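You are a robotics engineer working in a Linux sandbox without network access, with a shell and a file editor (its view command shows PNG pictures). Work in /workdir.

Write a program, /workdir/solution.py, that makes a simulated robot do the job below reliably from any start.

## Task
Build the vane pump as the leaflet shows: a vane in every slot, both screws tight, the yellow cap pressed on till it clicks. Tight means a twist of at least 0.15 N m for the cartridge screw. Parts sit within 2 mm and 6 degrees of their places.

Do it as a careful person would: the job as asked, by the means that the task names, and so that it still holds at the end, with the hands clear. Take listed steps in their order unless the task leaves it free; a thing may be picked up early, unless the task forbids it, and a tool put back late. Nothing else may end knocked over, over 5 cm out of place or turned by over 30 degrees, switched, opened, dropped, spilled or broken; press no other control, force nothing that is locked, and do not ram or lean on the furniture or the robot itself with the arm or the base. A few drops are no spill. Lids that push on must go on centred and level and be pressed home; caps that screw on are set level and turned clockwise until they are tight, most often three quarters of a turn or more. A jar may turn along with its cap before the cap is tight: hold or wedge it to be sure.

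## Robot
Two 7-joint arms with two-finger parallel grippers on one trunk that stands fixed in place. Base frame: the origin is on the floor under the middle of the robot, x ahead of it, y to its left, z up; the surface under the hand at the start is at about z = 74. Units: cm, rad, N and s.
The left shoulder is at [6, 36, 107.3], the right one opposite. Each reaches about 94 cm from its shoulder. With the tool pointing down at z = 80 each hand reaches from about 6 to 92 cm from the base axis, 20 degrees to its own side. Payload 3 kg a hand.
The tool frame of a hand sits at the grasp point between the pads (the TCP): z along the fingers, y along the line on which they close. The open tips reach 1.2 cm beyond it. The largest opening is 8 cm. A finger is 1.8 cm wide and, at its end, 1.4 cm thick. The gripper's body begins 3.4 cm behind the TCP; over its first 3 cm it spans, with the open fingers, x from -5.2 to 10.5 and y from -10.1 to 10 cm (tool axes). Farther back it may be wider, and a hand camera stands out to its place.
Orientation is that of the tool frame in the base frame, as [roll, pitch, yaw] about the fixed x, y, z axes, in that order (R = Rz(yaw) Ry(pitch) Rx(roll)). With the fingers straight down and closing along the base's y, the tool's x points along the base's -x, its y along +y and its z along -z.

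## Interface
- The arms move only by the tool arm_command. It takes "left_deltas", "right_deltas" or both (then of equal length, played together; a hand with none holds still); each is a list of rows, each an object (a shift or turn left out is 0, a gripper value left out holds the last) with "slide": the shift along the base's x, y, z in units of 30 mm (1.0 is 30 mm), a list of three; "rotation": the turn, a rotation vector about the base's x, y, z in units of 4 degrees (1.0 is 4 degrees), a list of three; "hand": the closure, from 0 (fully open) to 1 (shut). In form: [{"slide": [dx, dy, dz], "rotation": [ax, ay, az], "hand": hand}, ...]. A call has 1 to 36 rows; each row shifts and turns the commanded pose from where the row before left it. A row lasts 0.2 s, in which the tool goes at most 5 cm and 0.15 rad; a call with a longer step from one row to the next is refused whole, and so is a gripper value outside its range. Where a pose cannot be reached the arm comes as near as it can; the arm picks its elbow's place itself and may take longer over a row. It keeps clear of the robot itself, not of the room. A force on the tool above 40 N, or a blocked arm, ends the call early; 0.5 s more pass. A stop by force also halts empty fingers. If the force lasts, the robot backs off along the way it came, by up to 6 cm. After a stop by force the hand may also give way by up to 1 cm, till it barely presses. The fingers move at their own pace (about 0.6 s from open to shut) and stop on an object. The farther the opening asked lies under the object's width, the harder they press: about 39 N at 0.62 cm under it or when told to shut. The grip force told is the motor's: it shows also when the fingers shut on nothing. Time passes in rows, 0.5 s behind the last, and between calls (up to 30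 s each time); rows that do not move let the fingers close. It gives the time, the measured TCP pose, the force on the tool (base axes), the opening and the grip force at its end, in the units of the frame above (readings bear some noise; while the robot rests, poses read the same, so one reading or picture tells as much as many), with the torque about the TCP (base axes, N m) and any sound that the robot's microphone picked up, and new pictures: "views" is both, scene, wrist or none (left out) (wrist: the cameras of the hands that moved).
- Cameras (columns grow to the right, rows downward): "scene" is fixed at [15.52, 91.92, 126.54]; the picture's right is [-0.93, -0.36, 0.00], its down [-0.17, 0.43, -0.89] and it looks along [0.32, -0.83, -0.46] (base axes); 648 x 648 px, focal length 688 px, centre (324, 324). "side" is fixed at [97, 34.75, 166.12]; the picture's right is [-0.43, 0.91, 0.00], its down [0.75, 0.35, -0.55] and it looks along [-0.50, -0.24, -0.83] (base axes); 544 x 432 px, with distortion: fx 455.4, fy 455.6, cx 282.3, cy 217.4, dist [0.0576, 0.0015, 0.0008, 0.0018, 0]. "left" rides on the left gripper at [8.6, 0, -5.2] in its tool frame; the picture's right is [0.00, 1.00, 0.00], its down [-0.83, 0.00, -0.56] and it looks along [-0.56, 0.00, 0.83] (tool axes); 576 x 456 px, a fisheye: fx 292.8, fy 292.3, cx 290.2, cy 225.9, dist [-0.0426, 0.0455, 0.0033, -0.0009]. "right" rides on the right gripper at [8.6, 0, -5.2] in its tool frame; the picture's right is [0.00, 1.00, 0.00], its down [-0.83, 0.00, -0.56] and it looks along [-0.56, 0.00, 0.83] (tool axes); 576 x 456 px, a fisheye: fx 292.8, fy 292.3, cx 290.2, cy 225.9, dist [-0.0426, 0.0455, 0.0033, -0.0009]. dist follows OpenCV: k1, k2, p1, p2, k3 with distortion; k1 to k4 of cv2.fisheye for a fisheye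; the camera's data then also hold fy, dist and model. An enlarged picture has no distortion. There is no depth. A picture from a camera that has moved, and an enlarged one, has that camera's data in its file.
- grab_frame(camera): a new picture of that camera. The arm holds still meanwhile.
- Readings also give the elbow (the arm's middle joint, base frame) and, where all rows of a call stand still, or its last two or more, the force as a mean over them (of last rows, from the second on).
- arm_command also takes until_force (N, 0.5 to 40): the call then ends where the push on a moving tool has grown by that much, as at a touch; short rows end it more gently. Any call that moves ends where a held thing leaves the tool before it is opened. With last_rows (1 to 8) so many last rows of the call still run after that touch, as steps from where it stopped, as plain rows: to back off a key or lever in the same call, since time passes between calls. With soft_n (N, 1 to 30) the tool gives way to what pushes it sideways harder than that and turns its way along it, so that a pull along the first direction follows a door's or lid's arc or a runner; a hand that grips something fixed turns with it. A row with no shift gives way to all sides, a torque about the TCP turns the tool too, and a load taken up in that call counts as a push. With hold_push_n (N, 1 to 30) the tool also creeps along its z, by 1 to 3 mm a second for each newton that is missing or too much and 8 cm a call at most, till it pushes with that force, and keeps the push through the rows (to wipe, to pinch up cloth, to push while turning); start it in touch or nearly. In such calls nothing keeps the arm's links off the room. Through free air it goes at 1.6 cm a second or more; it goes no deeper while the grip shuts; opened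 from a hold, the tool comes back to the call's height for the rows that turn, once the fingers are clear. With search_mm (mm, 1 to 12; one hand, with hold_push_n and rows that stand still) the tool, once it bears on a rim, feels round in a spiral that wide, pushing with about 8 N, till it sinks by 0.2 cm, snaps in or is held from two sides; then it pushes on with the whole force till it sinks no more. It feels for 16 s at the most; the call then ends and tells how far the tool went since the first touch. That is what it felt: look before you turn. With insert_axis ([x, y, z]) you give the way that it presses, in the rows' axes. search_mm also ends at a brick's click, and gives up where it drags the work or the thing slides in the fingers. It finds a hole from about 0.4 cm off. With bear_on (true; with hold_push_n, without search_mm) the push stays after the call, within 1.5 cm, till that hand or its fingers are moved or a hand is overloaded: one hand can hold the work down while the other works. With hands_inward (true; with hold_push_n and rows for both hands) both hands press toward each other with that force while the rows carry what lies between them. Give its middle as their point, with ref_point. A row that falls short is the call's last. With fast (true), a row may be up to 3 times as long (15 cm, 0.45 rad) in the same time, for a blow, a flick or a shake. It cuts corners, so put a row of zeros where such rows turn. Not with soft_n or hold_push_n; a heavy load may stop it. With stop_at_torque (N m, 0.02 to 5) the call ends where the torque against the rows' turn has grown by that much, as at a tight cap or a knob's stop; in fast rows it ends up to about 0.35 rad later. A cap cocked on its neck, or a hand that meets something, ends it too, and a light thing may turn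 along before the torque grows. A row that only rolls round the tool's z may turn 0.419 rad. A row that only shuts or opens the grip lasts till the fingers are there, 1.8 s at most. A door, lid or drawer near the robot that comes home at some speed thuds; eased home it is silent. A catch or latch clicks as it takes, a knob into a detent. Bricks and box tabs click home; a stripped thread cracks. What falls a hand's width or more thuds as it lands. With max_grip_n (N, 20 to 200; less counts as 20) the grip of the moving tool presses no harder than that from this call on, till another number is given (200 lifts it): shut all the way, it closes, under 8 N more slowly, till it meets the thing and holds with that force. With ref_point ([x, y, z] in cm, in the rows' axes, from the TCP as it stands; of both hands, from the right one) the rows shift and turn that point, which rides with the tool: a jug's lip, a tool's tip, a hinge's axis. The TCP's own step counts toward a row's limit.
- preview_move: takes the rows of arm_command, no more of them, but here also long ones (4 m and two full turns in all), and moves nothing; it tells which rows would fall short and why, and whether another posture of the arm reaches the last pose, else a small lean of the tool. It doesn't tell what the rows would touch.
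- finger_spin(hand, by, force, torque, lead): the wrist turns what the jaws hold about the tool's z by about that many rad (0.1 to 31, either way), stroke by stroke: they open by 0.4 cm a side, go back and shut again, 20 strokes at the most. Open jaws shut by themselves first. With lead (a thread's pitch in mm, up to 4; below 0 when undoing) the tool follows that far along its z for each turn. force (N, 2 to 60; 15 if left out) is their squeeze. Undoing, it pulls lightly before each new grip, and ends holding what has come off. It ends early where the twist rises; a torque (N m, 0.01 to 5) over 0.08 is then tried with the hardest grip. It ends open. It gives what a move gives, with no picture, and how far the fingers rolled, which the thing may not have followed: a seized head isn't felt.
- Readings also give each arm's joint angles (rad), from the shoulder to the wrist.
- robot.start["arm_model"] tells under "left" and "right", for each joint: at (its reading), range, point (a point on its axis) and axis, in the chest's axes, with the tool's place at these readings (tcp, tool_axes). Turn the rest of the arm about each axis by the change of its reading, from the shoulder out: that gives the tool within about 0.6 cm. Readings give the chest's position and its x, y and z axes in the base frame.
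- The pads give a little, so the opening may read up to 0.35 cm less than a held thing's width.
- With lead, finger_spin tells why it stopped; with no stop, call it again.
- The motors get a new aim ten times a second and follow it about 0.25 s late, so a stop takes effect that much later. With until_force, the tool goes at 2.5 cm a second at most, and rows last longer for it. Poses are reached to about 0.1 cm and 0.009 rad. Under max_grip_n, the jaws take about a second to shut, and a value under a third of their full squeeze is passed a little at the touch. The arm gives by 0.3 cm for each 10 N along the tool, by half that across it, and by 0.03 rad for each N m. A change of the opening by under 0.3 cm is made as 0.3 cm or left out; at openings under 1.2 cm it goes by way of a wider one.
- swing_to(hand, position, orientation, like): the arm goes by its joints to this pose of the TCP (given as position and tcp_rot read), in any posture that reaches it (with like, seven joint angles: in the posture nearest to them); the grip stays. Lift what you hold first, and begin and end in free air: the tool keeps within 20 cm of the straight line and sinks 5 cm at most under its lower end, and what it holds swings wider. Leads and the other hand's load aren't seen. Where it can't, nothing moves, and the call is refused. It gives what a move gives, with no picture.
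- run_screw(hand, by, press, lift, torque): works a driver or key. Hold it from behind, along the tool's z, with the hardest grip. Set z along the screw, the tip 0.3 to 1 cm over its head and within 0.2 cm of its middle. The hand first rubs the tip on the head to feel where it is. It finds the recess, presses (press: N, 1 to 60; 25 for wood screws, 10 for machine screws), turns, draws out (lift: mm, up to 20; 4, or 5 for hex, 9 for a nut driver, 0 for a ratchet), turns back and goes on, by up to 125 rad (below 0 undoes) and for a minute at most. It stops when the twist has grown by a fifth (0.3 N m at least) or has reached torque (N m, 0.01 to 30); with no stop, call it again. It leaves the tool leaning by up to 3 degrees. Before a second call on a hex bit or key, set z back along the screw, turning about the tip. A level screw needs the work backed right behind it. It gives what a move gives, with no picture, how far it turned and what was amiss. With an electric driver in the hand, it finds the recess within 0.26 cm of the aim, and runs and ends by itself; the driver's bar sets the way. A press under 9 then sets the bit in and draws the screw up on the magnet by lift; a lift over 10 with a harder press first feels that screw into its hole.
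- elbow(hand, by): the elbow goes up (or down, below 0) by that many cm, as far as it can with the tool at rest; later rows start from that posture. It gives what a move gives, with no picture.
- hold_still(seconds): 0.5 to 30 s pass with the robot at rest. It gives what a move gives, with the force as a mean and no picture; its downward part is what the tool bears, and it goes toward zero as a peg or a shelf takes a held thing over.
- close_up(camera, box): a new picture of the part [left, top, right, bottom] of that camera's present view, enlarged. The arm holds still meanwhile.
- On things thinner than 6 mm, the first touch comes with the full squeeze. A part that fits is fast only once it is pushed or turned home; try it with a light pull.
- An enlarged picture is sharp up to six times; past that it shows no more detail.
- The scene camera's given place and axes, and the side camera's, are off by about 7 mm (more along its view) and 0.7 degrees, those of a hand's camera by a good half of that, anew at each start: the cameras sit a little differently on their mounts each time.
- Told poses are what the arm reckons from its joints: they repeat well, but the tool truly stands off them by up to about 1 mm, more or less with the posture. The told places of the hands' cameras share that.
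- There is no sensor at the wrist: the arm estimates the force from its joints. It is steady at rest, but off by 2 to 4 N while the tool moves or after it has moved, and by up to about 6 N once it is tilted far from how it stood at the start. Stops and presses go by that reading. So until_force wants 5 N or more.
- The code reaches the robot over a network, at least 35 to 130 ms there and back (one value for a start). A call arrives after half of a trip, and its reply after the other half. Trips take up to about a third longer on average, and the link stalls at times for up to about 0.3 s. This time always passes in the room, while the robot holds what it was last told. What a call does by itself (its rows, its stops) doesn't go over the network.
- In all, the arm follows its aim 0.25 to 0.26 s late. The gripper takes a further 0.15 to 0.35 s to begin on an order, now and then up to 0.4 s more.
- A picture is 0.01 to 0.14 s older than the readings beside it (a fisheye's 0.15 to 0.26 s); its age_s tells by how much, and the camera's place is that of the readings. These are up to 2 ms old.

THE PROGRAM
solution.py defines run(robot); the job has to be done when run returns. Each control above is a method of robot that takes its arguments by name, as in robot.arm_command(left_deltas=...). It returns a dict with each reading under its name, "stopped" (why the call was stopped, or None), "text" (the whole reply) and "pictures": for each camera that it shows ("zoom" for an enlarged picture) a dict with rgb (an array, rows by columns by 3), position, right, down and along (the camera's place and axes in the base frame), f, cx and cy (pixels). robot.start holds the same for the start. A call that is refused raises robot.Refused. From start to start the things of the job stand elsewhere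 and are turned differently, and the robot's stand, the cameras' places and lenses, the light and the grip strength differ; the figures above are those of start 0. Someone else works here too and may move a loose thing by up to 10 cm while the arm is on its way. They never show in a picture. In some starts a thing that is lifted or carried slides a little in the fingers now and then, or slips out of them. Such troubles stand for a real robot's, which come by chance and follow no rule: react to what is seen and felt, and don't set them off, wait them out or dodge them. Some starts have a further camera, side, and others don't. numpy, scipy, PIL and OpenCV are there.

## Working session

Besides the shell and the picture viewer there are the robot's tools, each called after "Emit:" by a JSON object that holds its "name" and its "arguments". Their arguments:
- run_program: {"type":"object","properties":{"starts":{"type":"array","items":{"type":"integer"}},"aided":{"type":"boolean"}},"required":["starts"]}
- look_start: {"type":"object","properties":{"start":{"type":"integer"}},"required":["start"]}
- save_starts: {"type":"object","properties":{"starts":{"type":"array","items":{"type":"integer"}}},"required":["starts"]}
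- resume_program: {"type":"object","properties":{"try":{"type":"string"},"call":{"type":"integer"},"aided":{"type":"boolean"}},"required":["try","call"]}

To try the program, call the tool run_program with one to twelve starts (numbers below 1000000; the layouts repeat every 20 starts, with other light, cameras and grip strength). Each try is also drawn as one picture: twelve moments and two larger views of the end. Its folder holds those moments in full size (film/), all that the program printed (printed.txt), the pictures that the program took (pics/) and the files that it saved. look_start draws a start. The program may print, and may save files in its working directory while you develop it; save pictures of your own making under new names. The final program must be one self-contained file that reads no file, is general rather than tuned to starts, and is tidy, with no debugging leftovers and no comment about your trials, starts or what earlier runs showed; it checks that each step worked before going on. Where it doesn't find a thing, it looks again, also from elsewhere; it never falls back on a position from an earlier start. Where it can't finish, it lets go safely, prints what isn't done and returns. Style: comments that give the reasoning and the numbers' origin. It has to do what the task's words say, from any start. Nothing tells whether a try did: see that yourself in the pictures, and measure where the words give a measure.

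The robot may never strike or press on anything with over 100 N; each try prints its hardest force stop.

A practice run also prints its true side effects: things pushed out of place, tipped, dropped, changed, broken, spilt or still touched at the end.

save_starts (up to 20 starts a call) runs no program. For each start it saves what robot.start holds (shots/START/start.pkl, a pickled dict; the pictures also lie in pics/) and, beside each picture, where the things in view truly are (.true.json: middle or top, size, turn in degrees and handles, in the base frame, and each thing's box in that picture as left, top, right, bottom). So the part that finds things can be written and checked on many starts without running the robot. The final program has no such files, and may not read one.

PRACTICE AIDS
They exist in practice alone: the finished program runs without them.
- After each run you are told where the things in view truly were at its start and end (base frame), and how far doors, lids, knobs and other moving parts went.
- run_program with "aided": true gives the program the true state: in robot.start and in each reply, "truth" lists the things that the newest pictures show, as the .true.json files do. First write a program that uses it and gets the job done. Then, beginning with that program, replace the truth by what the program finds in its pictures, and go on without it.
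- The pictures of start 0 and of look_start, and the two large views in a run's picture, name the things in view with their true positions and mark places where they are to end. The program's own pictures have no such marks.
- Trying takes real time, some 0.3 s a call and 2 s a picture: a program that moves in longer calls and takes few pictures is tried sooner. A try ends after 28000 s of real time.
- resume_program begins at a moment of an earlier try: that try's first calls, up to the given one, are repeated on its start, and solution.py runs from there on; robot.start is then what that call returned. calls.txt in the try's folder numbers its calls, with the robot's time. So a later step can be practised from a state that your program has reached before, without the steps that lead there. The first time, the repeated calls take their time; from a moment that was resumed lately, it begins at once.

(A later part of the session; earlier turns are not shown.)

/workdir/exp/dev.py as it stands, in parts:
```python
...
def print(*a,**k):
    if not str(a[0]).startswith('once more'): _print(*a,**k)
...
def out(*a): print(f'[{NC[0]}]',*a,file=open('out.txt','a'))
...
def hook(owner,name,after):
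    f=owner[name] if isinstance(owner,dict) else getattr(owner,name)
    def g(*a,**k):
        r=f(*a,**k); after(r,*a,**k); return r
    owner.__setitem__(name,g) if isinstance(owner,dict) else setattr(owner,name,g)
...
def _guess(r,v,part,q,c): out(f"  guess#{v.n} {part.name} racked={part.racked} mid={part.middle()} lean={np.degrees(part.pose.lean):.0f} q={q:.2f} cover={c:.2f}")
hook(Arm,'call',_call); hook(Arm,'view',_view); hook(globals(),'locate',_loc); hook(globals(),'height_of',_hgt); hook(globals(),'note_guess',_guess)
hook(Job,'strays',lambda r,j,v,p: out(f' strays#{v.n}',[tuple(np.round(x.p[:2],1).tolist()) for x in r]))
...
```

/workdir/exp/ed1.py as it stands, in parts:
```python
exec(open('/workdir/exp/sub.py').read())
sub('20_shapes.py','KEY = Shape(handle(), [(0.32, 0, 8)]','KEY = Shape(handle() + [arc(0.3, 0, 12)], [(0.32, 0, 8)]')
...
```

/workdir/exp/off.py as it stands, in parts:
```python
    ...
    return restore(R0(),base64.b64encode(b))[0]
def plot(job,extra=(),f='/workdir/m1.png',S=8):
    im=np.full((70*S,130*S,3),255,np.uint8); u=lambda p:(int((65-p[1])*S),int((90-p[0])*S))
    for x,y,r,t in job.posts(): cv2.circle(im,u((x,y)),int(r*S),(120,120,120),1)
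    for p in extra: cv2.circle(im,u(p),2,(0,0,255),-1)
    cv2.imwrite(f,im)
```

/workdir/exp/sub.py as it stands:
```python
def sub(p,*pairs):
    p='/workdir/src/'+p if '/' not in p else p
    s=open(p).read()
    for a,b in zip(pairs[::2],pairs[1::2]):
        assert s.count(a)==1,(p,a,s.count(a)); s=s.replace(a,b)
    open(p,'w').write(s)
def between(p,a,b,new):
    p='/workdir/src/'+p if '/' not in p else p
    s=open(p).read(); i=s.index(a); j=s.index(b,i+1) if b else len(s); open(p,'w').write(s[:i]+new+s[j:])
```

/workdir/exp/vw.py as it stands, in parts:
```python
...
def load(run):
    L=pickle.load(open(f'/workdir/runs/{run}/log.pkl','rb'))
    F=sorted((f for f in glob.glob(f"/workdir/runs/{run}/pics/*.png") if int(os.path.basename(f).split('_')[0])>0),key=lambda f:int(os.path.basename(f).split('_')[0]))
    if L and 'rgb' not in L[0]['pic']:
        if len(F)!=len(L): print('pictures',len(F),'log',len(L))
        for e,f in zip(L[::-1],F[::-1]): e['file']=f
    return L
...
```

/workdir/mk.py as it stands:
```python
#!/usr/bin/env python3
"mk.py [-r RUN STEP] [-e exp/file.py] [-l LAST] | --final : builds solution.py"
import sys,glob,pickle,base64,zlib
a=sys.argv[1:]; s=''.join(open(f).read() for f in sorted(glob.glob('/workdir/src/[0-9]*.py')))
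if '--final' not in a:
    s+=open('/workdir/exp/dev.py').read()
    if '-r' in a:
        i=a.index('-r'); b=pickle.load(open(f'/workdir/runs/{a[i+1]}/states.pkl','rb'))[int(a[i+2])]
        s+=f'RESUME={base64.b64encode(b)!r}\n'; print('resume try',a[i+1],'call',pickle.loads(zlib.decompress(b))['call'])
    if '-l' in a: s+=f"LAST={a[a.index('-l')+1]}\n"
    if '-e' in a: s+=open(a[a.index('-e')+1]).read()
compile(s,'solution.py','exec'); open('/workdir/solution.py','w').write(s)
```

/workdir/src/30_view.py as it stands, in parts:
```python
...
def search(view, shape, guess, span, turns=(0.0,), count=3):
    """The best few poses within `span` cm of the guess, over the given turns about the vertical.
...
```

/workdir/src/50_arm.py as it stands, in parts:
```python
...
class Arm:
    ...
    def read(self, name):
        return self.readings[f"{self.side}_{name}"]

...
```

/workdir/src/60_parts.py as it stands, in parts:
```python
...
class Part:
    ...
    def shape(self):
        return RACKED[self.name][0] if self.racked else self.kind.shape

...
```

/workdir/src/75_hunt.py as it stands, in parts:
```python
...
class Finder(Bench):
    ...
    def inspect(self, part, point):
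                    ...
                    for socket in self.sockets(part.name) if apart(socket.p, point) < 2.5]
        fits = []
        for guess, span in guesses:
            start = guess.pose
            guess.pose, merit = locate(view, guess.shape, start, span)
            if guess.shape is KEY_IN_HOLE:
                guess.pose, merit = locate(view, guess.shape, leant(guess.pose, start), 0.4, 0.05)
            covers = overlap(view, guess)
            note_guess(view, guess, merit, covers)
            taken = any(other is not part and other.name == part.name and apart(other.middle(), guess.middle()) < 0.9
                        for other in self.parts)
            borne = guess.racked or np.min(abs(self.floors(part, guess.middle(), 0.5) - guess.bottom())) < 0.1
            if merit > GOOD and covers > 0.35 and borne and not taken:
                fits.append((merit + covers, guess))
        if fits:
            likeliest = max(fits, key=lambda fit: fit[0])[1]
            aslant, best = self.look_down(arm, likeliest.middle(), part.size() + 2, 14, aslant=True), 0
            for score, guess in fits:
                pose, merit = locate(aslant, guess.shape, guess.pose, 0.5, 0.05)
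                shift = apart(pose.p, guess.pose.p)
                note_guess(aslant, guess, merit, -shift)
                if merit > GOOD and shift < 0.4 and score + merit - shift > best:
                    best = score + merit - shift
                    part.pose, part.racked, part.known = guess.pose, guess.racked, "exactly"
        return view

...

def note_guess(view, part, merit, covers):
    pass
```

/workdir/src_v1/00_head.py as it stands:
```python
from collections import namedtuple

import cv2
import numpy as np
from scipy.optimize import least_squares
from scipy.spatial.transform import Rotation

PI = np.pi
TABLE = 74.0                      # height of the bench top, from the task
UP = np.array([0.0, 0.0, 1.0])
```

Emit:
{"name": "run_program", "arguments": {"starts": [43,52,46], "aided": true}}

```text
start 43: the program ran to its end; ended at 1006 s after 512 calls; force stops 1, the hardest at 40 N; side effects: none; picture: runs/038_start43/film.png
truly, at the start (base frame, cm): vane pump body middle [38.1, 1.6, 77.9], turned -20.0 degrees; locating pin middle [32.0, -18.4, 76.5], turned -90.0 degrees; locating pin middle [32.0, -22.8, 76.5], turned -90.0 degrees; cam ring middle [58.5, -33.7, 75.1], turned -153.0 degrees; slotted rotor middle [54.0, 15.0, 75.1], turned -4.0 degrees; vane middle [33.0, 17.6, 75.6], turned -90.0 degrees; vane middle [33.0, 21.8, 75.6], turned -90.0 degrees; vane middle [33.0, 26.0, 75.6], turned -90.0 degrees; vane middle [33.0, 30.2, 75.6], turned -90.0 degrees; vane middle [33.0, 34.4, 75.6], turned -90.0 degrees; vane middle [42.0, 17.6, 75.6], turned -90.0 degrees; vane middle [42.0, 21.8, 75.6], turned -90.0 degrees; vane middle [42.0, 26.0, 75.6], turned -90.0 degrees; vane middle [42.0, 30.2,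 75.6], turned -90.0 degrees; vane middle [42.0, 34.4, 75.6], turned -90.0 degrees; pressure plate middle [56.1, -15.7, 75.1], turned -110.0 degrees
truly, at the end (base frame, cm): vane pump body middle [38.1, 1.5, 77.9], turned -21.0 degrees; locating pin middle [35.6, -1.0, 78.4], turned -77.0 degrees; locating pin middle [40.6, 4.1, 78.4], turned -73.0 degrees; cam ring middle [38.1, 1.6, 78.7], turned -22.0 degrees; slotted rotor middle [54.0, 15.0, 75.1], turned -4.0 degrees; vane middle [33.0, 21.8, 75.6], turned -90.0 degrees; vane middle [33.0, 26.0, 75.6], turned -90.0 degrees; vane middle [33.0, 30.2, 75.6], turned -90.0 degrees; vane middle [33.0, 34.4, 75.6], turned -90.0 degrees; vane middle [42.0, 17.6, 75.6], turned -90.0 degrees; vane middle [42.0, 21.8, 75.6], turned -90.0 degrees; vane middle [42.0, 26.0, 75.6], turned -90.0 degrees; vane middle [42.0, 30.2, 75.6], turned -90.0 degrees; vane middle [42.0, 34.4, 75.6], turned -90.0 degrees; pressure plate middle [38.1, 1.5, 80.9], turned -21.0 degrees; flanged bush middle [53.1, -5.6, 75.0], turned 28.0 degrees

start 52: the program ran to its end; ended at 1285 s after 550 calls; force stops 0; side effects: none; picture: runs/038_start52/film.png
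truly, at the start (base frame, cm): vane pump body middle [59.6, 4.5, 77.9], turned -151.0 degrees; locating pin middle [57.0, -18.4, 76.5], turned -90.0 degrees; locating pin middle [57.0, -22.8, 76.5], turned -90.0 degrees; cam ring middle [67.0, -12.9, 75.1], turned -6.0 degrees; slotted rotor middle [78.1, 1.5, 75.1], turned 73.0 degrees; vane middle [58.0, 17.6, 75.6], turned -90.0 degrees; vane middle [58.0, 21.8, 75.6], turned -90.0 degrees; vane middle [58.0, 26.0, 75.6], turned -90.0 degrees; vane middle [58.0, 30.2, 75.6], turned -90.0 degrees; vane middle [58.0, 34.4, 75.6], turned -90.0 degrees; vane middle [67.0, 17.6, 75.6], turned -90.0 degrees; vane middle [67.0, 21.8, 75.6], turned -90.0 degrees; vane middle [67.0, 26.0, 75.6], turned -90.0 degrees; vane middle [67.0, 30.2, 75.6], turned -90.0 degrees; vane middle [67.0, 34.4, 75.6], turned -90.0 degrees; pressure plate middle [80.5, -18.5, 75.1], turned -44.0 degrees
truly, at the end (base frame, cm): vane pump body middle [59.5, 4.5, 77.9], turned -152.0 degrees; locating pin middle [59.8, 0.9, 78.4], turned -56.0 degrees; locating pin middle [59.2, 8.1, 78.4], turned -51.0 degrees; cam ring middle [59.5, 4.5, 78.7], turned 28.0 degrees; slotted rotor middle [78.1, 1.5, 75.1], turned 73.0 degrees; vane middle [58.0, 17.6, 75.6], turned -90.0 degrees; vane middle [58.0, 21.8, 75.6], turned -90.0 degrees; vane middle [58.0, 26.0, 75.6], turned -90.0 degrees; vane middle [58.0, 30.2, 75.6], turned -90.0 degrees; vane middle [58.0, 34.4, 75.6], turned -90.0 degrees; vane middle [67.0, 17.6, 75.6], turned -90.0 degrees; vane middle [67.0, 21.8, 75.6], turned -90.0 degrees; vane middle [67.0, 26.0, 75.6], turned -90.0 degrees; vane middle [67.0, 30.2, 75.6], turned -90.0 degrees; vane middle [67.0, 34.4,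 75.6], turned -90.0 degrees; pressure plate middle [59.5, 4.5, 80.9], turned 28.0 degrees

start 46: the program ran to its end; ended at 1026 s after 496 calls; force stops 0; side effects: none; picture: runs/038_start46/film.png
truly, at the start (base frame, cm): vane pump body middle [41.4, 9.1, 77.9], turned 140.0 degrees; locating pin middle [32.0, -13.4, 76.5], turned -90.0 degrees; locating pin middle [32.0, -17.8, 76.5], turned -90.0 degrees; cam ring middle [65.2, -33.0, 75.1], turned 110.0 degrees; slotted rotor middle [39.7, 46.3, 75.1], turned -122.0 degrees; vane middle [33.0, 22.6, 75.6], turned -90.0 degrees; vane middle [33.0, 26.8, 75.6], turned -90.0 degrees; vane middle [33.0, 31.0, 75.6], turned -90.0 degrees; vane middle [33.0, 35.2, 75.6], turned -90.0 degrees; vane middle [33.0, 39.4, 75.6], turned -90.0 degrees; vane middle [42.0, 22.6, 75.6], turned -90.0 degrees; vane middle [42.0, 26.8, 75.6], turned -90.0 degrees; vane middle [42.0, 31.0, 75.6], turned -90.0 degrees; vane middle [42.0, 35.2, 75.6], turned -90.0 degrees; vane middle [42.0, 39.4, 75.6], turned -90.0 degrees; pressure plate middle [45.5, -10.9, 75.1], turned -38.0 degrees
truly, at the end (base frame, cm): vane pump body middle [41.4, 9.2, 77.9], turned 138.0 degrees; locating pin middle [38.1, 7.8, 78.4], turned -75.0 degrees; locating pin middle [44.7, 10.7, 78.4], turned -73.0 degrees; cam ring middle [41.4, 9.2, 78.7], turned 138.0 degrees; slotted rotor middle [39.7, 46.3, 75.1], turned -122.0 degrees; vane middle [33.0, 22.6, 75.6], turned -90.0 degrees; vane middle [33.0, 26.8, 75.6], turned -90.0 degrees; vane middle [33.0, 31.0, 75.6], turned -90.0 degrees; vane middle [33.0, 35.2, 75.6], turned -90.0 degrees; vane middle [33.0, 39.4, 75.6], turned -90.0 degrees; vane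 middle [42.0, 22.6, 75.6], turned -90.0 degrees; vane middle [42.0, 26.8, 75.6], turned -90.0 degrees; vane middle [42.0, 31.0, 75.6], turned -90.0 degrees; vane middle [42.0, 35.2, 75.6], turned -90.0 degrees; vane middle [42.0, 39.4, 75.6], turned -90.0 degrees; pressure plate middle [41.4, 9.3, 80.9], turned -42.0 degrees
```

```bash
cd /workdir; for s in 43 52 46; do echo "## $s"; grep -E "AFTER|STAIR|TROUBLE|CRASH|limit at" runs/038_start$s/out.txt | python3 -c "
import sys,re
for l in sys.stdin:
    if 'STAIR' in l:
        m=re.search(r'STAIR \d+ (\S+) (\S+) (\S+) \(\(?([^,]*).*, (\S+)\)',l); print(f'{m.group(1)}:{m.group(2)}:{m.group(3)[2:]}:{m.group(4)[:-2]}',end=' ')
    else: print(); print(l.strip()[:110],end=' ')
"; echo; done
```

```text
## 43

[263]    r arm_ n9 {'until_force': 6} t=378.2 p=[ 39.83 -24.18  75.45] e=[-0.05  0.01  0.66] r=[-2  1 -3] F=[1 
[334] AFTER 114  0.09 1.58 (None, -20.0) 
[345] AFTER 114  0.05 1.58 (None, -20.0) 
[356] AFTER 114 the grip bears no mo 0.1 1.58 (None, -20.0) 10:0.11:58:No 17:0.12:58:No 33:0.09:58:No 42:0.08:58:No 57:0.06:58:No 66:0.04:58:No 84:0.05:58:No 93:0.06:58:No 107:0.11:58:No 113:0.13:58:No 124:0.3:58:No 140:0.49:58:No 153:0.51:58:No 170:0.54:61:No 175:0.54:61:No 187:0.64:63:No 202:0.57:63:No 215:0.57:65:No 222:0.6:65:No 237:0.53:65:No 250:0.51:67:No 
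[416] AFTER 294  0.0 1.58 (None, -21.0) 
[428] AFTER 294  0.02 1.58 (None, -21.0) 
[440] AFTER 294  0.03 1.58 (None, -21.0) 
[455] AFTER 294 the grip bears no mo 0.03 1.58 (None, -21.0) 
[469] AFTER 294 the grip bears no mo 0.06 1.58 (None, -21.0) 8:0.07:58:No 22:0.04:58:No 33:0.09:58:No 41:0.35:58:No 59:0.45:58:No 73:0.43:61:No 82:0.51:61:No 95:0.48:63:No 103:0.48:65:No 117:0.44:65:No 131:0.4:67:No 
## 52

[306] AFTER 114  -0.18 1.58 (None, -150.0) 
[317] AFTER 114  -0.09 1.58 (None, -150.0) 
[332] AFTER 114  -0.2 1.57 (None, -150.0) 
[347] AFTER 114 the bit has found no -0.09 1.58 (None, -150.0) 
[360] AFTER 114 the grip bears no mo -0.12 1.58 (None, -150.0) 17:-0.05:58:No 26:0.12:58:No 35:0.21:58:No 45:0.35:58:No 56:0.44:58:No 66:0.52:61:No 78:0.48:62:No 89:0.52:63:No 99:0.51:64:No 115:0.6:67:No 
[395] AFTER 294  -0.2 1.57 (None, -151.0) 
[410] AFTER 294  -0.09 1.58 (None, -151.0) 
[425] AFTER 294  -0.01 1.57 (None, -151.0) 
[437] AFTER 294 the bit has found no -0.06 1.57 (None, -151.0) 
[448] AFTER 294  -0.18 1.57 (None, -151.0) 
[454] TROUBLE the key has swung in the fingers 
[494] AFTER 294 the grip bears no mo -0.11 1.58 (None, -151.0) 
[509] AFTER 294 the grip bears no mo -0.1 1.58 (None, -151.0) 7:-0.09:58:No 16:-0.09:58:No 28:0.17:58:No 37:0.2:58:No 42:0.35:58:No 48:0.38:58:No 89:0.24:61:No 96:0.34:62:No 115:0.24:63:No 131:0.36:64:No 148:0.55:66:No 
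## 46

[309] AFTER 114  0.06 1.56 (None, 141.0) 
[321] AFTER 114  -0.07 1.56 (None, 141.0) 
[334] AFTER 114 the twist has grown 0.06 1.56 (None, 141.0) 9:-0.07:56:No 23:0.03:56:No 31:0.02:56:No 47:0.02:56:No 56:-0.17:56:No 73:0.0:56:No 82:0.07:56:No 96:0.07:56:No 106:-0.04:56:No 120:0.03:56:No 127:0.06:56:No 142:0.08:56:No 152:0.08:56:No 159:0.35:56:No 176:0.46:56:No 192:0.53:56:No 202:0.54:56:No 213:0.52:56:No 227:0.5:56:No 236:0.52:56:No 251:0.44:56:No 262:0.61:56:No 272:0.73:56:No 284:0.47:56:No 297:0.78:56:No 
[396] AFTER 294  -0.07 1.56 (None, 140.0) 
[407] AFTER 294  -0.02 1.56 (None, 140.0) 
[422] AFTER 294  -0.02 1.56 (None, 140.0) 
[434] AFTER 294 the twist has grown -0.07 1.56 (None, 140.0) 
[447] AFTER 294 the twist has grown 0.11 1.56 (None, 140.0) 8:-0.1:56:No 17:0.01:56:No 33:-0.01:56:No 40:-0.09:56:No 55:-0.02:56:No 69:0.06:56:No 78:0.11:56:No 92:0.04:56:No 100:0.4:56:No 106:0.54:56:No 122:0.52:56:No 132:0.57:56:No 143:0.51:56:No 162:0.69:56:No 174:0.91:56:No 181:0.87:56:No 
```

```bash
cd /workdir
for r in runs/036_start*; do echo -n "${r#runs/036_} snap=$(grep -c 'snap' $r/out.txt) seated=$(grep -c 'seated .* True' $r/out.txt)/$(grep -c 'seated .* False' $r/out.txt); "; done; echo; ls runs/036_start48/film | tail -5; python3 - <<'E'
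import cv2,numpy as np,glob
ims=[]
for s in (46,48,49,50,51,52,53,54,61,68,72):
    im=cv2.imread(f'/workdir/runs/036_start{s}/film.png'); h,w=im.shape[:2]
    f=sorted(glob.glob(f'/workdir/runs/036_start{s}/film/*'))
    if s==46: print(f)
E
```

```text
start46 snap=1 seated=19/0; start47 snap=0 seated=18/0; start48 snap=1 seated=19/0; start49 snap=1 seated=19/0; start50 snap=1 seated=19/0; start51 snap=1 seated=19/0; start52 snap=1 seated=19/0; start53 snap=1 seated=19/0; start54 snap=1 seated=19/0; start61 snap=1 seated=19/0; start68 snap=1 seated=19/0; start72 snap=1 seated=19/0; 
07_794s.png
08_988s.png
09_1217s.png
10_1651s.png
11_2031s.png
['/workdir/runs/036_start46/film/00_0s.png', '/workdir/runs/036_start46/film/01_56s.png', '/workdir/runs/036_start46/film/02_98s.png', '/workdir/runs/036_start46/film/03_167s.png', '/workdir/runs/036_start46/film/04_235s.png', '/workdir/runs/036_start46/film/05_364s.png', '/workdir/runs/036_start46/film/06_506s.png', '/workdir/runs/036_start46/film/07_738s.png', '/workdir/runs/036_start46/film/08_863s.png', '/workdir/runs/036_start46/film/09_1115s.png', '/workdir/runs/036_start46/film/10_1329s.png', '/workdir/runs/036_start46/film/11_1622s.png']
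```

```bash
cd /workdir; cat > exp/ends.py <<'E'
"ends.py RUN : last wrist picture (pump) and last film frame of each start"
import cv2,numpy as np,glob,sys,os
ims=[]
for r in sorted(glob.glob(f'/workdir/runs/{sys.argv[1]}_start*'),key=lambda r:int(r.split('start')[1])):
    a=cv2.imread(sorted(glob.glob(r+'/film/*'))[-1]); a=cv2.resize(a,(260,260),interpolation=cv2.INTER_AREA)
    P=sorted(glob.glob(r+'/pics/*.png'),key=lambda f:int(os.path.basename(f).split('_')[0]))
    b=cv2.resize(cv2.imread(P[-1]),(260,260),interpolation=cv2.INTER_AREA); b=(255*(b/255.)**.8).astype(np.uint8)
    cv2.putText(a,r.split('start')[1],(5,22),0,.8,(0,255,255),2); ims.append(np.hstack([a,b]))
while len(ims)%3: ims.append(0*ims[0])
cv2.imwrite('/workdir/m1.png',np.vstack([np.hstack(ims[i:i+3]) for i in range(0,len(ims),3)]))
E
python3 exp/ends.py 036
```

```text
(no output)
```

View /workdir/m1.png

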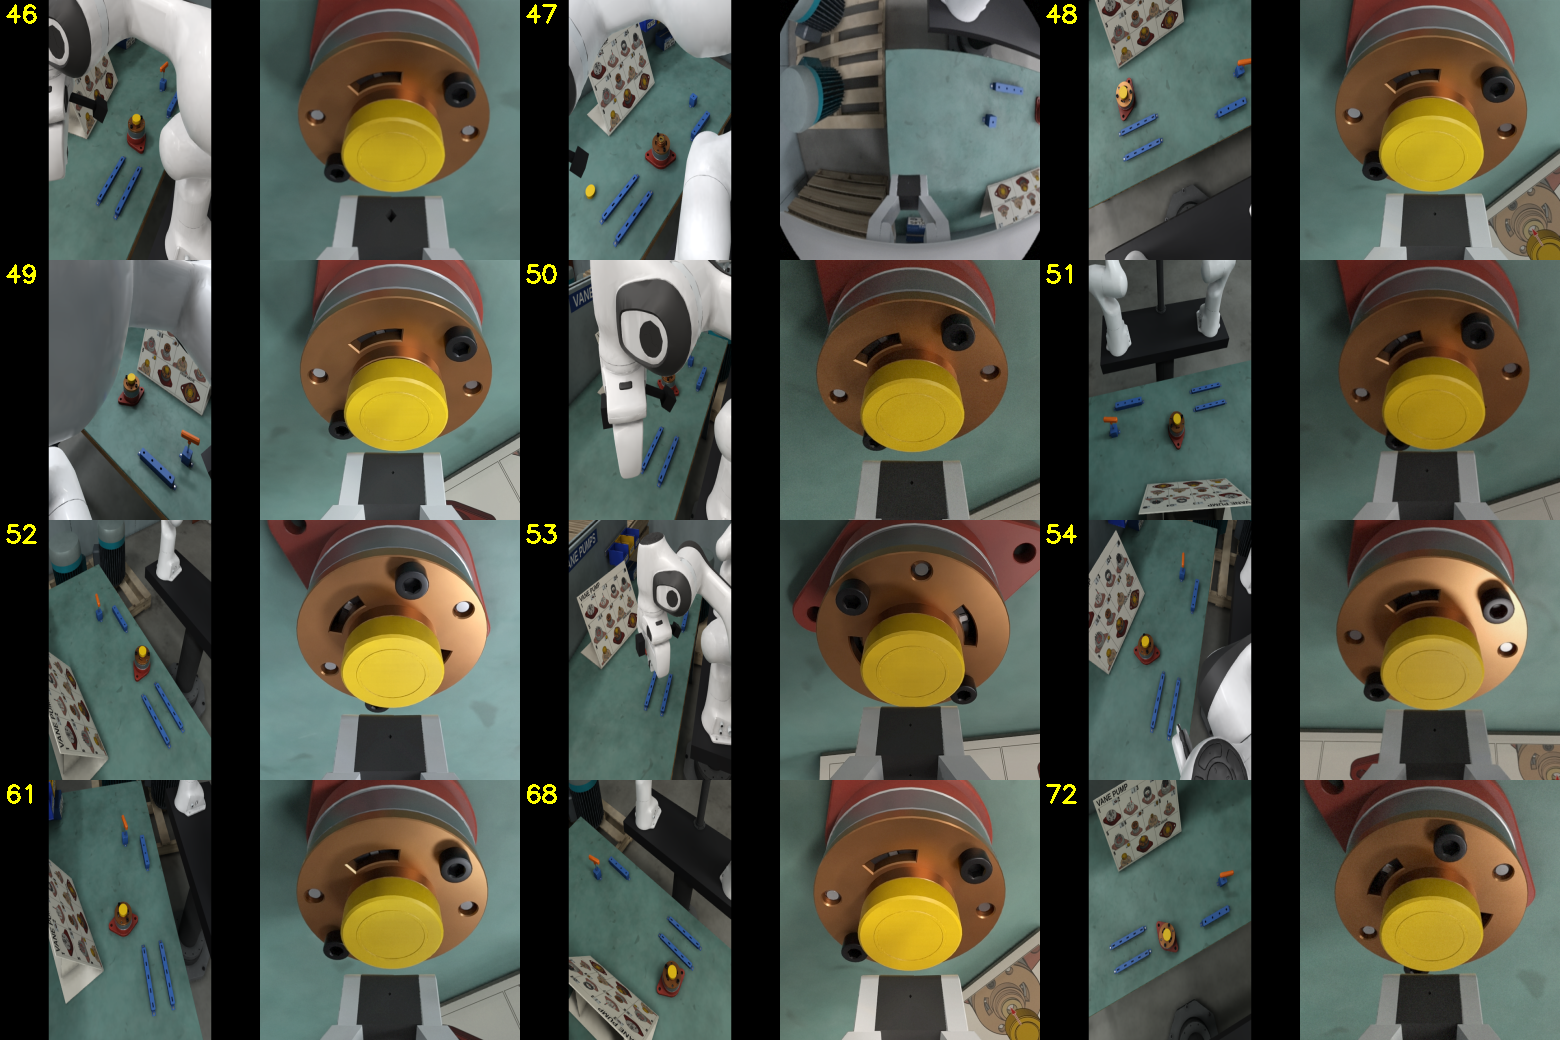

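```bash
cd /workdir; python3 - <<'E'
import glob,re
n=0
for r in sorted(glob.glob('runs/03[3678]_start*')):
    L=open(r+'/out.txt').read().split('\n'); part=None; n+=1
    for i,l in enumerate(L):
        m=re.search(r'\] +take (\w+)',l)
        if m: part=m.group(1); ti=i
        if 'held thing left' in l and 'TROUBLE' not in l:
            p=re.search(r'p=\[([^]]*)\]',l).group(1); row=re.search(r' n(\d+).*row (\d+)',l)
            f=next((x for x in L[i:] if ' found ' in x or 'seated' in x),'')
            k=sum(' take ' in x for x in L[i:i+next((j for j,x in enumerate(L[i:]) if '=== ' in x),0)])
            print(r[5:].replace('start',''),part,'at',p,'row',row.group(2),'/',row.group(1),'->',re.sub(r'\[\d+\] +found \w+','',f)[:70],'takes',k)
print(n)
E
cat exp/drop.py
```

```text
033_35 rotor at 52.46 20.22 80.5  row 4 / 4 ->  exactly  [52.51 20.04 74.  ] y82.3 l0.0 takes 1
033_38 plate at  60.96 -23.01  85.45 row 7 / 17 ->  exactly  [ 60.27 -26.37  74.  ] y-69.1 l0.0 takes 1
033_38 key at  59.91 -39.23  94.01 row 15 / 18 ->  exactly  [ 52.62 -30.41  74.33] y-0.4 l86.7 takes 4
036_47 screw at 52.58 -6.53 77.77 row 3 / 4 ->  exactly  [49.36 -3.19 74.38] y-47.2 l86.1 takes 1
036_47 key at 42.87  5.1  94.9  row 3 / 12 ->  takes 0
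036_48 pin at 57.72  1.86 85.65 row 9 / 15 ->  exactly  [58.54  0.69 74.4 ] y-119.9 l90.0 takes 3
036_48 screw at 55.06 -3.69 79.22 row 7 / 10 ->  exactly  [47.32 -7.3  74.38] y48.8 l86.1 takes 1
036_48 key at  52.39 -20.3   94.97 row 15 / 20 ->  exactly  [ 46.01 -43.14  74.8 ] y162.9 l90.0 takes 5
036_48 key at  56.69 -34.67  87.16 row 19 / 22 ->  exactly  [ 58.6  -45.14  74.8 ] y177.9 l90.0 takes 3
036_49 ring at  56.44 -22.56  85.49 row 3 / 10 ->  exactly  [ 56.95 -29.54  74.  ] y-77.0 l0.0 takes 1
036_51 key at 59.98 -5.94 97.32 row 4 / 17 ->  exactly  [72.1  21.71 74.8 ] y12.6 l90.0 takes 4
036_61 ring at 61.76 -0.9  79.69 row 4 / 4 ->  exactly  [59.83 -4.43 74.  ] y60.1 l0.0 takes 1
036_61 key at 61.67  5.1  92.67 row 10 / 15 ->  roughly  [60.3  -0.57 73.39] y153.0 l81.4 takes 5
036_61 key at  53.39 -18.46  93.96 row 12 / 14 ->  exactly  [ 72.02 -32.54  74.8 ] y-123.8 l90.0 takes 2
036_72 bush at 72.63 -8.14 85.69 row 9 / 14 ->  exactly  [ 69.13 -20.16  74.  ] y0.0 l0.0 takes 1
036_72 screw at 54.55 -8.15 79.33 row 4 / 4 ->  exactly  [ 53.31 -11.65  74.38] y71.9 l86.1 takes 2
037_47 screw at 34.3  18.55 79.22 row 4 / 4 ->  exactly  [34.17 20.82 74.38] y-61.1 l86.1 takes 6
037_47 key at 45.49 -7.4  92.2  row 6 / 11 ->  exactly  [49.03  4.06 84.  ] y-120.5 l180.0 takes 3
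30
# deliberate drops, to practise the recovery
DROP=dict(rng=None,plan=None,seen={},job=None); PV,PO=.3,.7
def _take(j,p):
    if DROP['rng'] is None: DROP['rng']=np.random.default_rng(int(abs(j.pump.p[0]*1e4))+NC[0])
    r=DROP['rng']; n=DROP['seen'][id(p.part)]=DROP['seen'].get(id(p.part),0)+1; DROP['job']=j
    DROP['plan']=('lift' if r.random()<.45 else 'carry') if r.random()<((PV if p.part.name=='vane' else PO) if n==1 else .1) else None
before(Job,'take',_take)
_play=Arm.play
def play(a,rows,**k):
    j=DROP['job']; pl=DROP['plan']
    if pl and j.load and j.load.arm is a and len(rows)>=4 and (pl=='lift' or not k.get('until_force')):
        DROP['plan']=None; o=1-min(j.load.width+1.2,8)/8
        if pl=='lift': i=3
        else: i=int(DROP['rng'].integers(0,max(1,min(len(rows)-2,10))))
        rows=[dict(r) for r in rows[:i+3]]; rows[i]['hand']=o
        _play(a,rows+[{}]*(pl=='lift')); p=a.pose().p; r=_play(a,[{},{},{'hand':1}]); r=_play(a,[{'hand':1}])
        out('DROP',pl,j.load.part.name,p); a.readings['stopped']='dev drop'; return {**r,'stopped':'dev drop'}
    return _play(a,rows,**k)
Arm.play=play
```

```bash
cd /workdir; python3 - <<'E'
exec(open('/workdir/exp/sub.py').read())
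sub('75_hunt.py','            note_guess(view, guess, merit, covers)\n','','                note_guess(aslant, guess, merit, -shift)\n','','''

def note_guess(view, part, merit, covers):
    pass
''','')
sub('/workdir/exp/dev.py',"; hook(globals(),'note_guess',_guess)","; hook(globals(),'overlap',lambda r,v,p: _guess(0,v,p,0,r))")
E
./mk.py --final; awk 'length>120{print FILENAME":"FNR": "$0}' src/*.py; python3 - <<'E'
import ast,re,collections
s=open('/workdir/solution.py').read(); t=ast.parse(s)
use=collections.Counter([n.id for n in ast.walk(t) if isinstance(n,ast.Name) and isinstance(n.ctx,ast.Load)]+[n.attr for n in ast.walk(t) if isinstance(n,ast.Attribute) and isinstance(n.ctx,ast.Load)])
for n in ast.walk(t):
    if isinstance(n,(ast.FunctionDef,ast.ClassDef)) and not use[n.name] and not n.name.startswith('__'): print('unused def',n.name)
    if isinstance(n,ast.Attribute) and isinstance(n.ctx,ast.Store) and not use[n.attr]: print('unused attr',n.attr)
    if isinstance(n,ast.FunctionDef):
        st={x.id for x in ast.walk(n) if isinstance(x,ast.Name) and isinstance(x.ctx,ast.Store)}|{a.arg for a in n.args.args}
        ld={x.id for x in ast.walk(n) if isinstance(x,ast.Name) and isinstance(x.ctx,ast.Load)}
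        if st-ld-{'_','self'}: print('unused in',n.name,st-ld-{'_','self'})
for n in t.body:
    if isinstance(n,ast.Assign):
        for x in ast.walk(n.targets[0]):
            if isinstance(x,ast.Name) and not use[x.id]: print('unused global',x.id)
E
tail -c 300 src/75_hunt.py
```

```text
src/60_parts.py:126:             return [self.pose * standing((0, 0, 0), angle) for angle in np.arange(0, 2 * PI, self.shape.period or PI / 4)]
src/60_parts.py:149:             centres = self.pose.out(block((half - radius, radius - half), (0, 0), (bottom + inset, top - inset), counts))
src/70_bench.py:40:         rows = [(0, 4.9)] + [(side * x, radius) for side in (-1, 1) for x, radius in ((2.2, 3.9), (4.2, 2.8), (6.1, 1.8))]
src/75_hunt.py:180:             part.pose = self.fit_key([view] + [self.look_down(arm, point + aside, 20, 26) for aside in asides], part, point)
src/75_hunt.py:199:                 patches += [(view, pose) for pose in self.strays(view, part) if apart(pose.p, point) < 1 + part.size() / 2]
src/78_handle.py:131:                 plans = sorted(filter(None, (self.plan(picks, [pose], posts) for pose in poses)), key=lambda plan: plan.cost)
src/78_handle.py:133:                     cost = 0 if unsure else self.cost_from(Part(part.name, plan.goal, known="exactly"), goals, posts, free)
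src/78_handle.py:304:             part.pose, part.racked, part.known = standing(at_height((arm.pose() * held).p, TABLE)) * part.rests()[0], False, None
src/80_job.py:72:             tool = self.first_free(arm, [Pose(at_height(self.pump.p - back * heading(yaw), TABLE + height), tool_axes(yaw))
unused def run
n(self.nearer_arm(place) if not self.load else self.load.arm, place + top, 9)
            pose, merit = locate(view, shape, standing(place, self.pump.yaw), 5)
            if merit > GOOD:
                self.pump = pose
                return
        raise Trouble("the pump is nowhere to be seen")
```

```bash
cd /workdir && wc -l src/*.py && cat mk.py && cat src/00_head.py && cat src/90_run.py && awk 'length>120{print FILENAME":"FNR": "$0}' src/*.py
```

```text
    12 src/00_head.py
    79 src/10_geom.py
   153 src/20_shapes.py
   248 src/30_view.py
   165 src/40_survey.py
   161 src/50_arm.py
   216 src/60_parts.py
   238 src/70_bench.py
   214 src/75_hunt.py
   317 src/78_handle.py
   234 src/80_job.py
     9 src/90_run.py
  2046 total
#!/usr/bin/env python3
"mk.py [-r RUN STEP] [-e exp/file.py] [-l LAST] | --final : builds solution.py"
import sys,glob,pickle,base64,zlib
a=sys.argv[1:]; s=''.join(open(f).read() for f in sorted(glob.glob('/workdir/src/[0-9]*.py')))
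if '--final' not in a:
    s+=open('/workdir/exp/dev.py').read()
    if '-r' in a:
        i=a.index('-r'); b=pickle.load(open(f'/workdir/runs/{a[i+1]}/states.pkl','rb'))[int(a[i+2])]
        s+=f'RESUME={base64.b64encode(b)!r}\n'; print('resume try',a[i+1],'call',pickle.loads(zlib.decompress(b))['call'])
    if '-l' in a: s+=f"LAST={a[a.index('-l')+1]}\n"
    if '-e' in a: s+=open(a[a.index('-e')+1]).read()
compile(s,'solution.py','exec'); open('/workdir/solution.py','w').write(s)
from collections import namedtuple
from functools import lru_cache
from itertools import product

import cv2
import numpy as np
from scipy.optimize import differential_evolution, least_squares
from scipy.spatial.transform import Rotation

PI = np.pi
TABLE = 74.0                      # height of the bench top, from the task
UP = np.array([0.0, 0.0, 1.0])


def run(robot):
    job = Job(robot)
    steps = job.steps()
    while steps and job.persist(*steps[0][1:]):
        steps.pop(0)
    job.finish()
    print("not done: " + ", ".join(step[0] for step in steps) if steps else "the pump is built")
src/60_parts.py:126:             return [self.pose * standing((0, 0, 0), angle) for angle in np.arange(0, 2 * PI, self.shape.period or PI / 4)]
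src/60_parts.py:149:             centres = self.pose.out(block((half - radius, radius - half), (0, 0), (bottom + inset, top - inset), counts))
src/70_bench.py:40:         rows = [(0, 4.9)] + [(side * x, radius) for side in (-1, 1) for x, radius in ((2.2, 3.9), (4.2, 2.8), (6.1, 1.8))]
src/75_hunt.py:180:             part.pose = self.fit_key([view] + [self.look_down(arm, point + aside, 20, 26) for aside in asides], part, point)
src/75_hunt.py:199:                 patches += [(view, pose) for pose in self.strays(view, part) if apart(pose.p, point) < 1 + part.size() / 2]
src/78_handle.py:131:                 plans = sorted(filter(None, (self.plan(picks, [pose], posts) for pose in poses)), key=lambda plan: plan.cost)
src/78_handle.py:133:                     cost = 0 if unsure else self.cost_from(Part(part.name, plan.goal, known="exactly"), goals, posts, free)
src/78_handle.py:304:             part.pose, part.racked, part.known = standing(at_height((arm.pose() * held).p, TABLE)) * part.rests()[0], False, None
src/80_job.py:72:             tool = self.first_free(arm, [Pose(at_height(self.pump.p - back * heading(yaw), TABLE + height), tool_axes(yaw))
```

```bash
cd /workdir && cat src/80_job.py
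```

```text
# ---------------------------------------------------------------- the job

# before, after: how the pump looks before and after the part is put in
# top:   what then shows of the part
# entry: how high over its seat the part first meets something that fits it closely
# free:  the highest that it may be let go, to drop the rest of the way in its guide
Step = namedtuple("Step", "before after top entry free")
STEPS = {
    "pin": Step(BODY, BODY, PIN_IN_HOLE, 1.1, 0.0),
    "ring": Step(BODY, PUMP_WITH_RING, RING, 2.7, 0.0),
    "rotor": Step(PUMP_WITH_RING, PUMP_WITH_ROTOR, ROTOR, 2.2, 1.6),
    "vane": Step(PUMP_WITH_ROTOR, PUMP_WITH_ROTOR, None, THICK, 1.5),
    "plate": Step(PUMP_WITH_RING, PUMP_WITH_PLATE, PLATE, 0.5, 0.0),
    "bush": Step(PUMP_WITH_PLATE, PUMP_WITH_PLATE, BUSH_TOP, 1.75, 1.0),
    "screw": Step(PUMP_CLOSED, PUMP_CLOSED, SCREW_HEAD, 3.2, 1.2),
    "cap": Step(PUMP_CLOSED, PUMP_CLOSED, CAP, 1.0, 0.0),
}
VANE_RADIUS = 2.1                 # of a vane's middle; at 2.04 it lies against the root of its slot
TRIES = 15                        # for each step


def shows_vane(view, pump, seat):
    """Whether a vane stands in this slot. Its top is the same steel as the ring's and as bright, glare
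    or none; an empty slot has under 0.6 of that tone. A slot behind the shaft can't be judged."""
    top = Shape([placed(line((-0.4, 0, THICK), (0.45, 0, THICK), 12), seat)], SHAFT).seen(view, pump)[:, :3]
    if len(top) < 12:
        return False
    vane, ring = (np.median(view.sample(view.tone, pump.out(points)[None]))
                  for points in (top, arc(3.9, FACE + THICK, 18)[:, :3]))
    poses = [refine(view, VANE_IN_RACK, pump * seat * Pose([out, 0, 0]), [0.15, 0.06, 0, 0, 0, 0.05], (pump * seat).R)
             for out in (0, 0.25)]
    return vane > 0.8 * ring and max(agreement(view, VANE_IN_RACK, pose) for pose in poses) > GOOD


class Job(Handler):

    def __init__(self, robot):
        super().__init__(robot)
        # One screw's pull can ease the other, so each is gone over a second time.
        self.to_tighten = list(SCREW_ANGLES) * 2

    def part(self, name):
        """Of this name, one that has gone astray, else the one nearest to the pump."""
        if not any(part.name == name for part in self.parts):
            self.parts.append(Part(name, standing(at_height(self.pump.p, TABLE))))
        return min((part for part in self.parts if part.name == name),
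                   key=lambda part: (part.racked, apart(part.pose.p, self.pump.p)))

    # -------- looking at the pump

    def see_pump(self, arm, shape):
        """Measure the pump from where the hand is. Returns the picture and the pump's pose in it."""
        top = np.median(shape.edges[0][:, 2]) * UP
        view = arm.look(self.pump.out(top), 4.2 if shape is PUMP_WITH_ROTOR else 5.6)
        pose, merit = locate(view, shape, self.pump, 1.0, 0.1, 0.15)
        if merit < GOOD:
            return view, None
        self.pump = standing(at_height(pose.out(top), TABLE), pose.yaw)
        return view, pose

    def aim_at_pump(self, arm, shape):
        if self.see_pump(arm, shape)[1] is None:
            self.find_body(shape)
            raise Trouble("the pump wasn't where it had been")

    def is_seated(self, arm, name, seat):
        """Whether the part shows in its seat, from one side or, failing that, from another."""
        step = STEPS[name]
        for yaw in (arm.yaw(arm.aim), *(arm.azimuth(self.pump.p) + arm.sign * np.array([-0.8, 0.8, -1.8]))):
            tool = self.first_free(arm, [Pose(at_height(self.pump.p - back * heading(yaw), TABLE + height), tool_axes(yaw))
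                                         for height in (13.5, 17) for back in (1.5, 5)])
            if tool is None:
                continue
            self.travel(arm, tool)
            view, pump = self.see_pump(arm, step.after)
            if pump is None or abs(pump.p[2] - TABLE) > 0.3 or pump.lean > 0.05:
                continue
            if name == "vane":
                if shows_vane(view, pump, seat):
                    return True
            else:
                # A loose screw leans and stands as high as its thread has met the hole's.
                play = 0.2 if name == "screw" else 0
                pose = refine(view, step.top, pump * seat, [play / 2, play / 2, play, 0, 0, 0]) if play else pump * seat
                rise, merit = height_of(view, step.top, pose, np.arange(-0.3, 0.65, 0.05))
                if merit > 0.5 and rise < 0.18:
                    return True
        return False

    # -------- putting parts in

    def insert(self, seat):
        """Lower the load into its seat (given in the pump's frame) and let it go."""
        arm, part, _, width = self.load
        step = STEPS[part.name]
        for _ in range(3):
            tool = self.pump * seat * self.load.held.inverse()
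            over = Pose(tool.p, tool_axes(arm.yaw(tool))).raised(TABLE + 10.5 - (self.pump * seat).p[2])
            # Held beyond or beside the pump, a large part doesn't hide it.
            shifts = [(-5, 0, 0), (-5, 0, -4), (0, 7, 0), (0, -7, 0)] if part.size() > 2 else [(-1, 0, 0)]
            self.travel(arm, self.first_free(arm, [over * Pose(shift) for shift in shifts]) or over)
            self.aim_at_pump(arm, step.before)
            self.check_hold()
            tool, posts = self.pump * seat * self.load.held.inverse(), self.posts()
            lift = next((lift for lift in np.arange(0, step.free + 0.41, 0.1)
                         if room_for(posts, tool.raised(lift), let_go_at(width)) > 0), step.free)
            self.travel(arm, Pose(at_height(tool.p, over.p[2]), tool.R))
            if self.lower(tool, step.entry, lift):
                if part.name == "vane":           # back against the root of the slot
                    arm.move(Pose(arm.aim.p - 0.08 * self.pump.R @ (seat.p * [1, 1, 0]) / VANE_RADIUS, arm.aim.R))
                return self.let_go()
            if arm.read("opening") < 0.1:
                break
            arm.move(arm.aim.raised(4), step=1.0)
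        raise Trouble(f"the {part.name} didn't go in")

    def press(self, arm, point, force):
        """Push down on a point with the shut finger tips."""
        tool = Pose(point + TIP * UP, tool_axes(arm.yaw(arm.aim)))
        self.travel(arm, tool.raised(4), opening=0)
        arm.set_jaws(0)
        arm.move(tool.raised(-1.5), step=0.25, until_force=force)
        arm.move(tool.raised(4), step=1.5)

    def fit(self, name, seat):
        part = self.part(name)
        arm = self.nearer_arm(self.pump.p)
        # After a mishap at the pump it may have dropped into its seat.
        there = not part.known and apart(part.middle(), self.pump.out(seat.p)) < 1.5
        if not (there and self.is_seated(arm, name, seat)) or name == "cap":
            turns = (0, PI) if part.kind.shape.period else ROUND_ABOUT
            goal = self.fetch(part, [self.pump * seat * standing((0, 0, 0), yaw) for yaw in turns], STEPS[name].free)
            arm = self.load.arm
            arm.heard = ""
            self.insert(self.pump.inverse() * goal)
            part.pose = self.pump * seat
            for force in (30, 38) if name == "cap" else ():
                if "snap" not in arm.heard or force == 30:
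                    self.press(arm, part.pose.out(CAP_TALL * UP), force)
            if not self.is_seated(arm, name, seat):
                raise Trouble(f"the {name} doesn't show in its seat")
        self.parts.remove(part)
        self.fitted.append((name, seat))

    # -------- the screws

    def draw_out(self, arm):
        """Lift the key out of the screw. A twist that is left on it can wedge it so firmly that the pump
        would come along. Then it is turned back by as much as arm and pads have given, 0.1 rad at most."""
        start = arm.aim
        for back in (0, 0.05, 0.1, 0.03):
            arm.move(Pose(start.p, about_z(back) @ start.R))
            if arm.move(arm.aim.raised(1.5), step=0.25, until_force=12):
                return
            if arm.read("opening") < 0.1:
                break
        self.let_go()
        raise Trouble("the key didn't come out of the screw")

    def drive(self, degrees):
        """Turn one screw with the key till it is down on the plate and tight."""
        arm, head = self.load.arm, polar(BOLT_CIRCLE, degrees, DECK + HEAD)
        R = tool_axes(arm.azimuth(self.pump.out(head)) + 0.5)
        for _ in range(12):
            self.travel(arm, Pose(self.pump.out(head) - R @ self.load.held.p, R).raised(3))
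            self.aim_at_pump(arm, PUMP_CLOSED)
            self.check_hold()
            tip = self.load.held.p
            if np.hypot(*tip[:2]) > 0.4:          # run_screw makes up for a lean of 3 degrees, 0.5 cm at the tip
                raise Trouble("the key has swung in the fingers")
            tool = Pose(self.pump.out(head) - R @ tip, R)
            # The tip lands on the head or in its socket, which is 0.5 cm deep, whatever the screw's height.
            arm.move(tool.raised(1.5), step=1.0)
            if arm.move(tool.raised(-1.1), step=0.25, until_force=TOUCH - 2):
                raise Trouble("the key finds no screw")
            start = Pose(at_height(tool.p, arm.aim.p[2] + 0.85), R)
            arm.move(start)
            arm.settle(start, 0.04, tip)
            reply = arm.call("run_screw", hand=arm.side, by=60, press=10, lift=5, torque=0.4)
            arm.aim = arm.pose()
            tight, down = "twist" in (reply["stopped"] or ""), arm.aim.p[2] < tool.p[2] - 0.2
            self.draw_out(arm)
            if tight and down:
                return
        raise Trouble("the screw doesn't get tight")

    def tighten(self):
        key = self.part("key")
        if self.to_tighten:
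            self.fetch(key, [standing(self.pump.out((DECK + HEAD) * UP), yaw) for yaw in ROUND_ABOUT])
        while self.to_tighten:
            self.drive(self.to_tighten[0])
            self.to_tighten.pop(0)
        # The key goes back into its holder, turned as it was.
        home = [self.holder * standing((0, 0, 0), yaw) for yaw in (0, 0.2, -0.2)]
        for _ in range(4):
            if self.load and self.plan_with_load(home):
                self.set_down(self.plan_with_load(home))
            self.free_hands()
            self.find(key)
            if key.racked and apart(key.pose.p, self.holder.p) < 1.2:
                return
            self.fetch(key, home)
        raise Trouble("the key isn't back in its holder")

    # -------- all of it

    def steps(self):
        """The leaflet's steps, in its order: (what, method, arguments)."""
        seats = [("pin", standing(polar(BOLT_CIRCLE, a, FACE - 1.1))) for a in PIN_ANGLES]
        seats += [(name, standing(FACE * UP)) for name in ("ring", "rotor")]
        seats += [("vane", standing(polar(VANE_RADIUS, a, FACE), np.radians(a))) for a in range(0, 360, 36)]
        seats += [("plate", standing((FACE + THICK) * UP)), ("bush", standing((FACE + 2 * THICK - 1.75) * UP))]
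        seats += [("screw", standing(polar(BOLT_CIRCLE, a, FACE - 0.2))) for a in SCREW_ANGLES]
        steps = [("finding the parts", self.prepare, ())] + [(seat[0], self.fit, seat) for seat in seats]
        return steps + [("tightening", self.tighten, ()), ("cap", self.fit, ("cap", standing(7.5 * UP)))]

    def persist(self, method, arguments):
        """Do a step, and after each mishap clear the hands and begin it again. Returns whether it got done."""
        for _ in range(TRIES):
            try:
                self.free_hands()
                method(*arguments)
                return True
            except Trouble as trouble:
                print(f"once more: {trouble}")
        return False

    def finish(self):
        self.persist(lambda: None, ())
        for arm in self.arms:
            self.park(arm)
```

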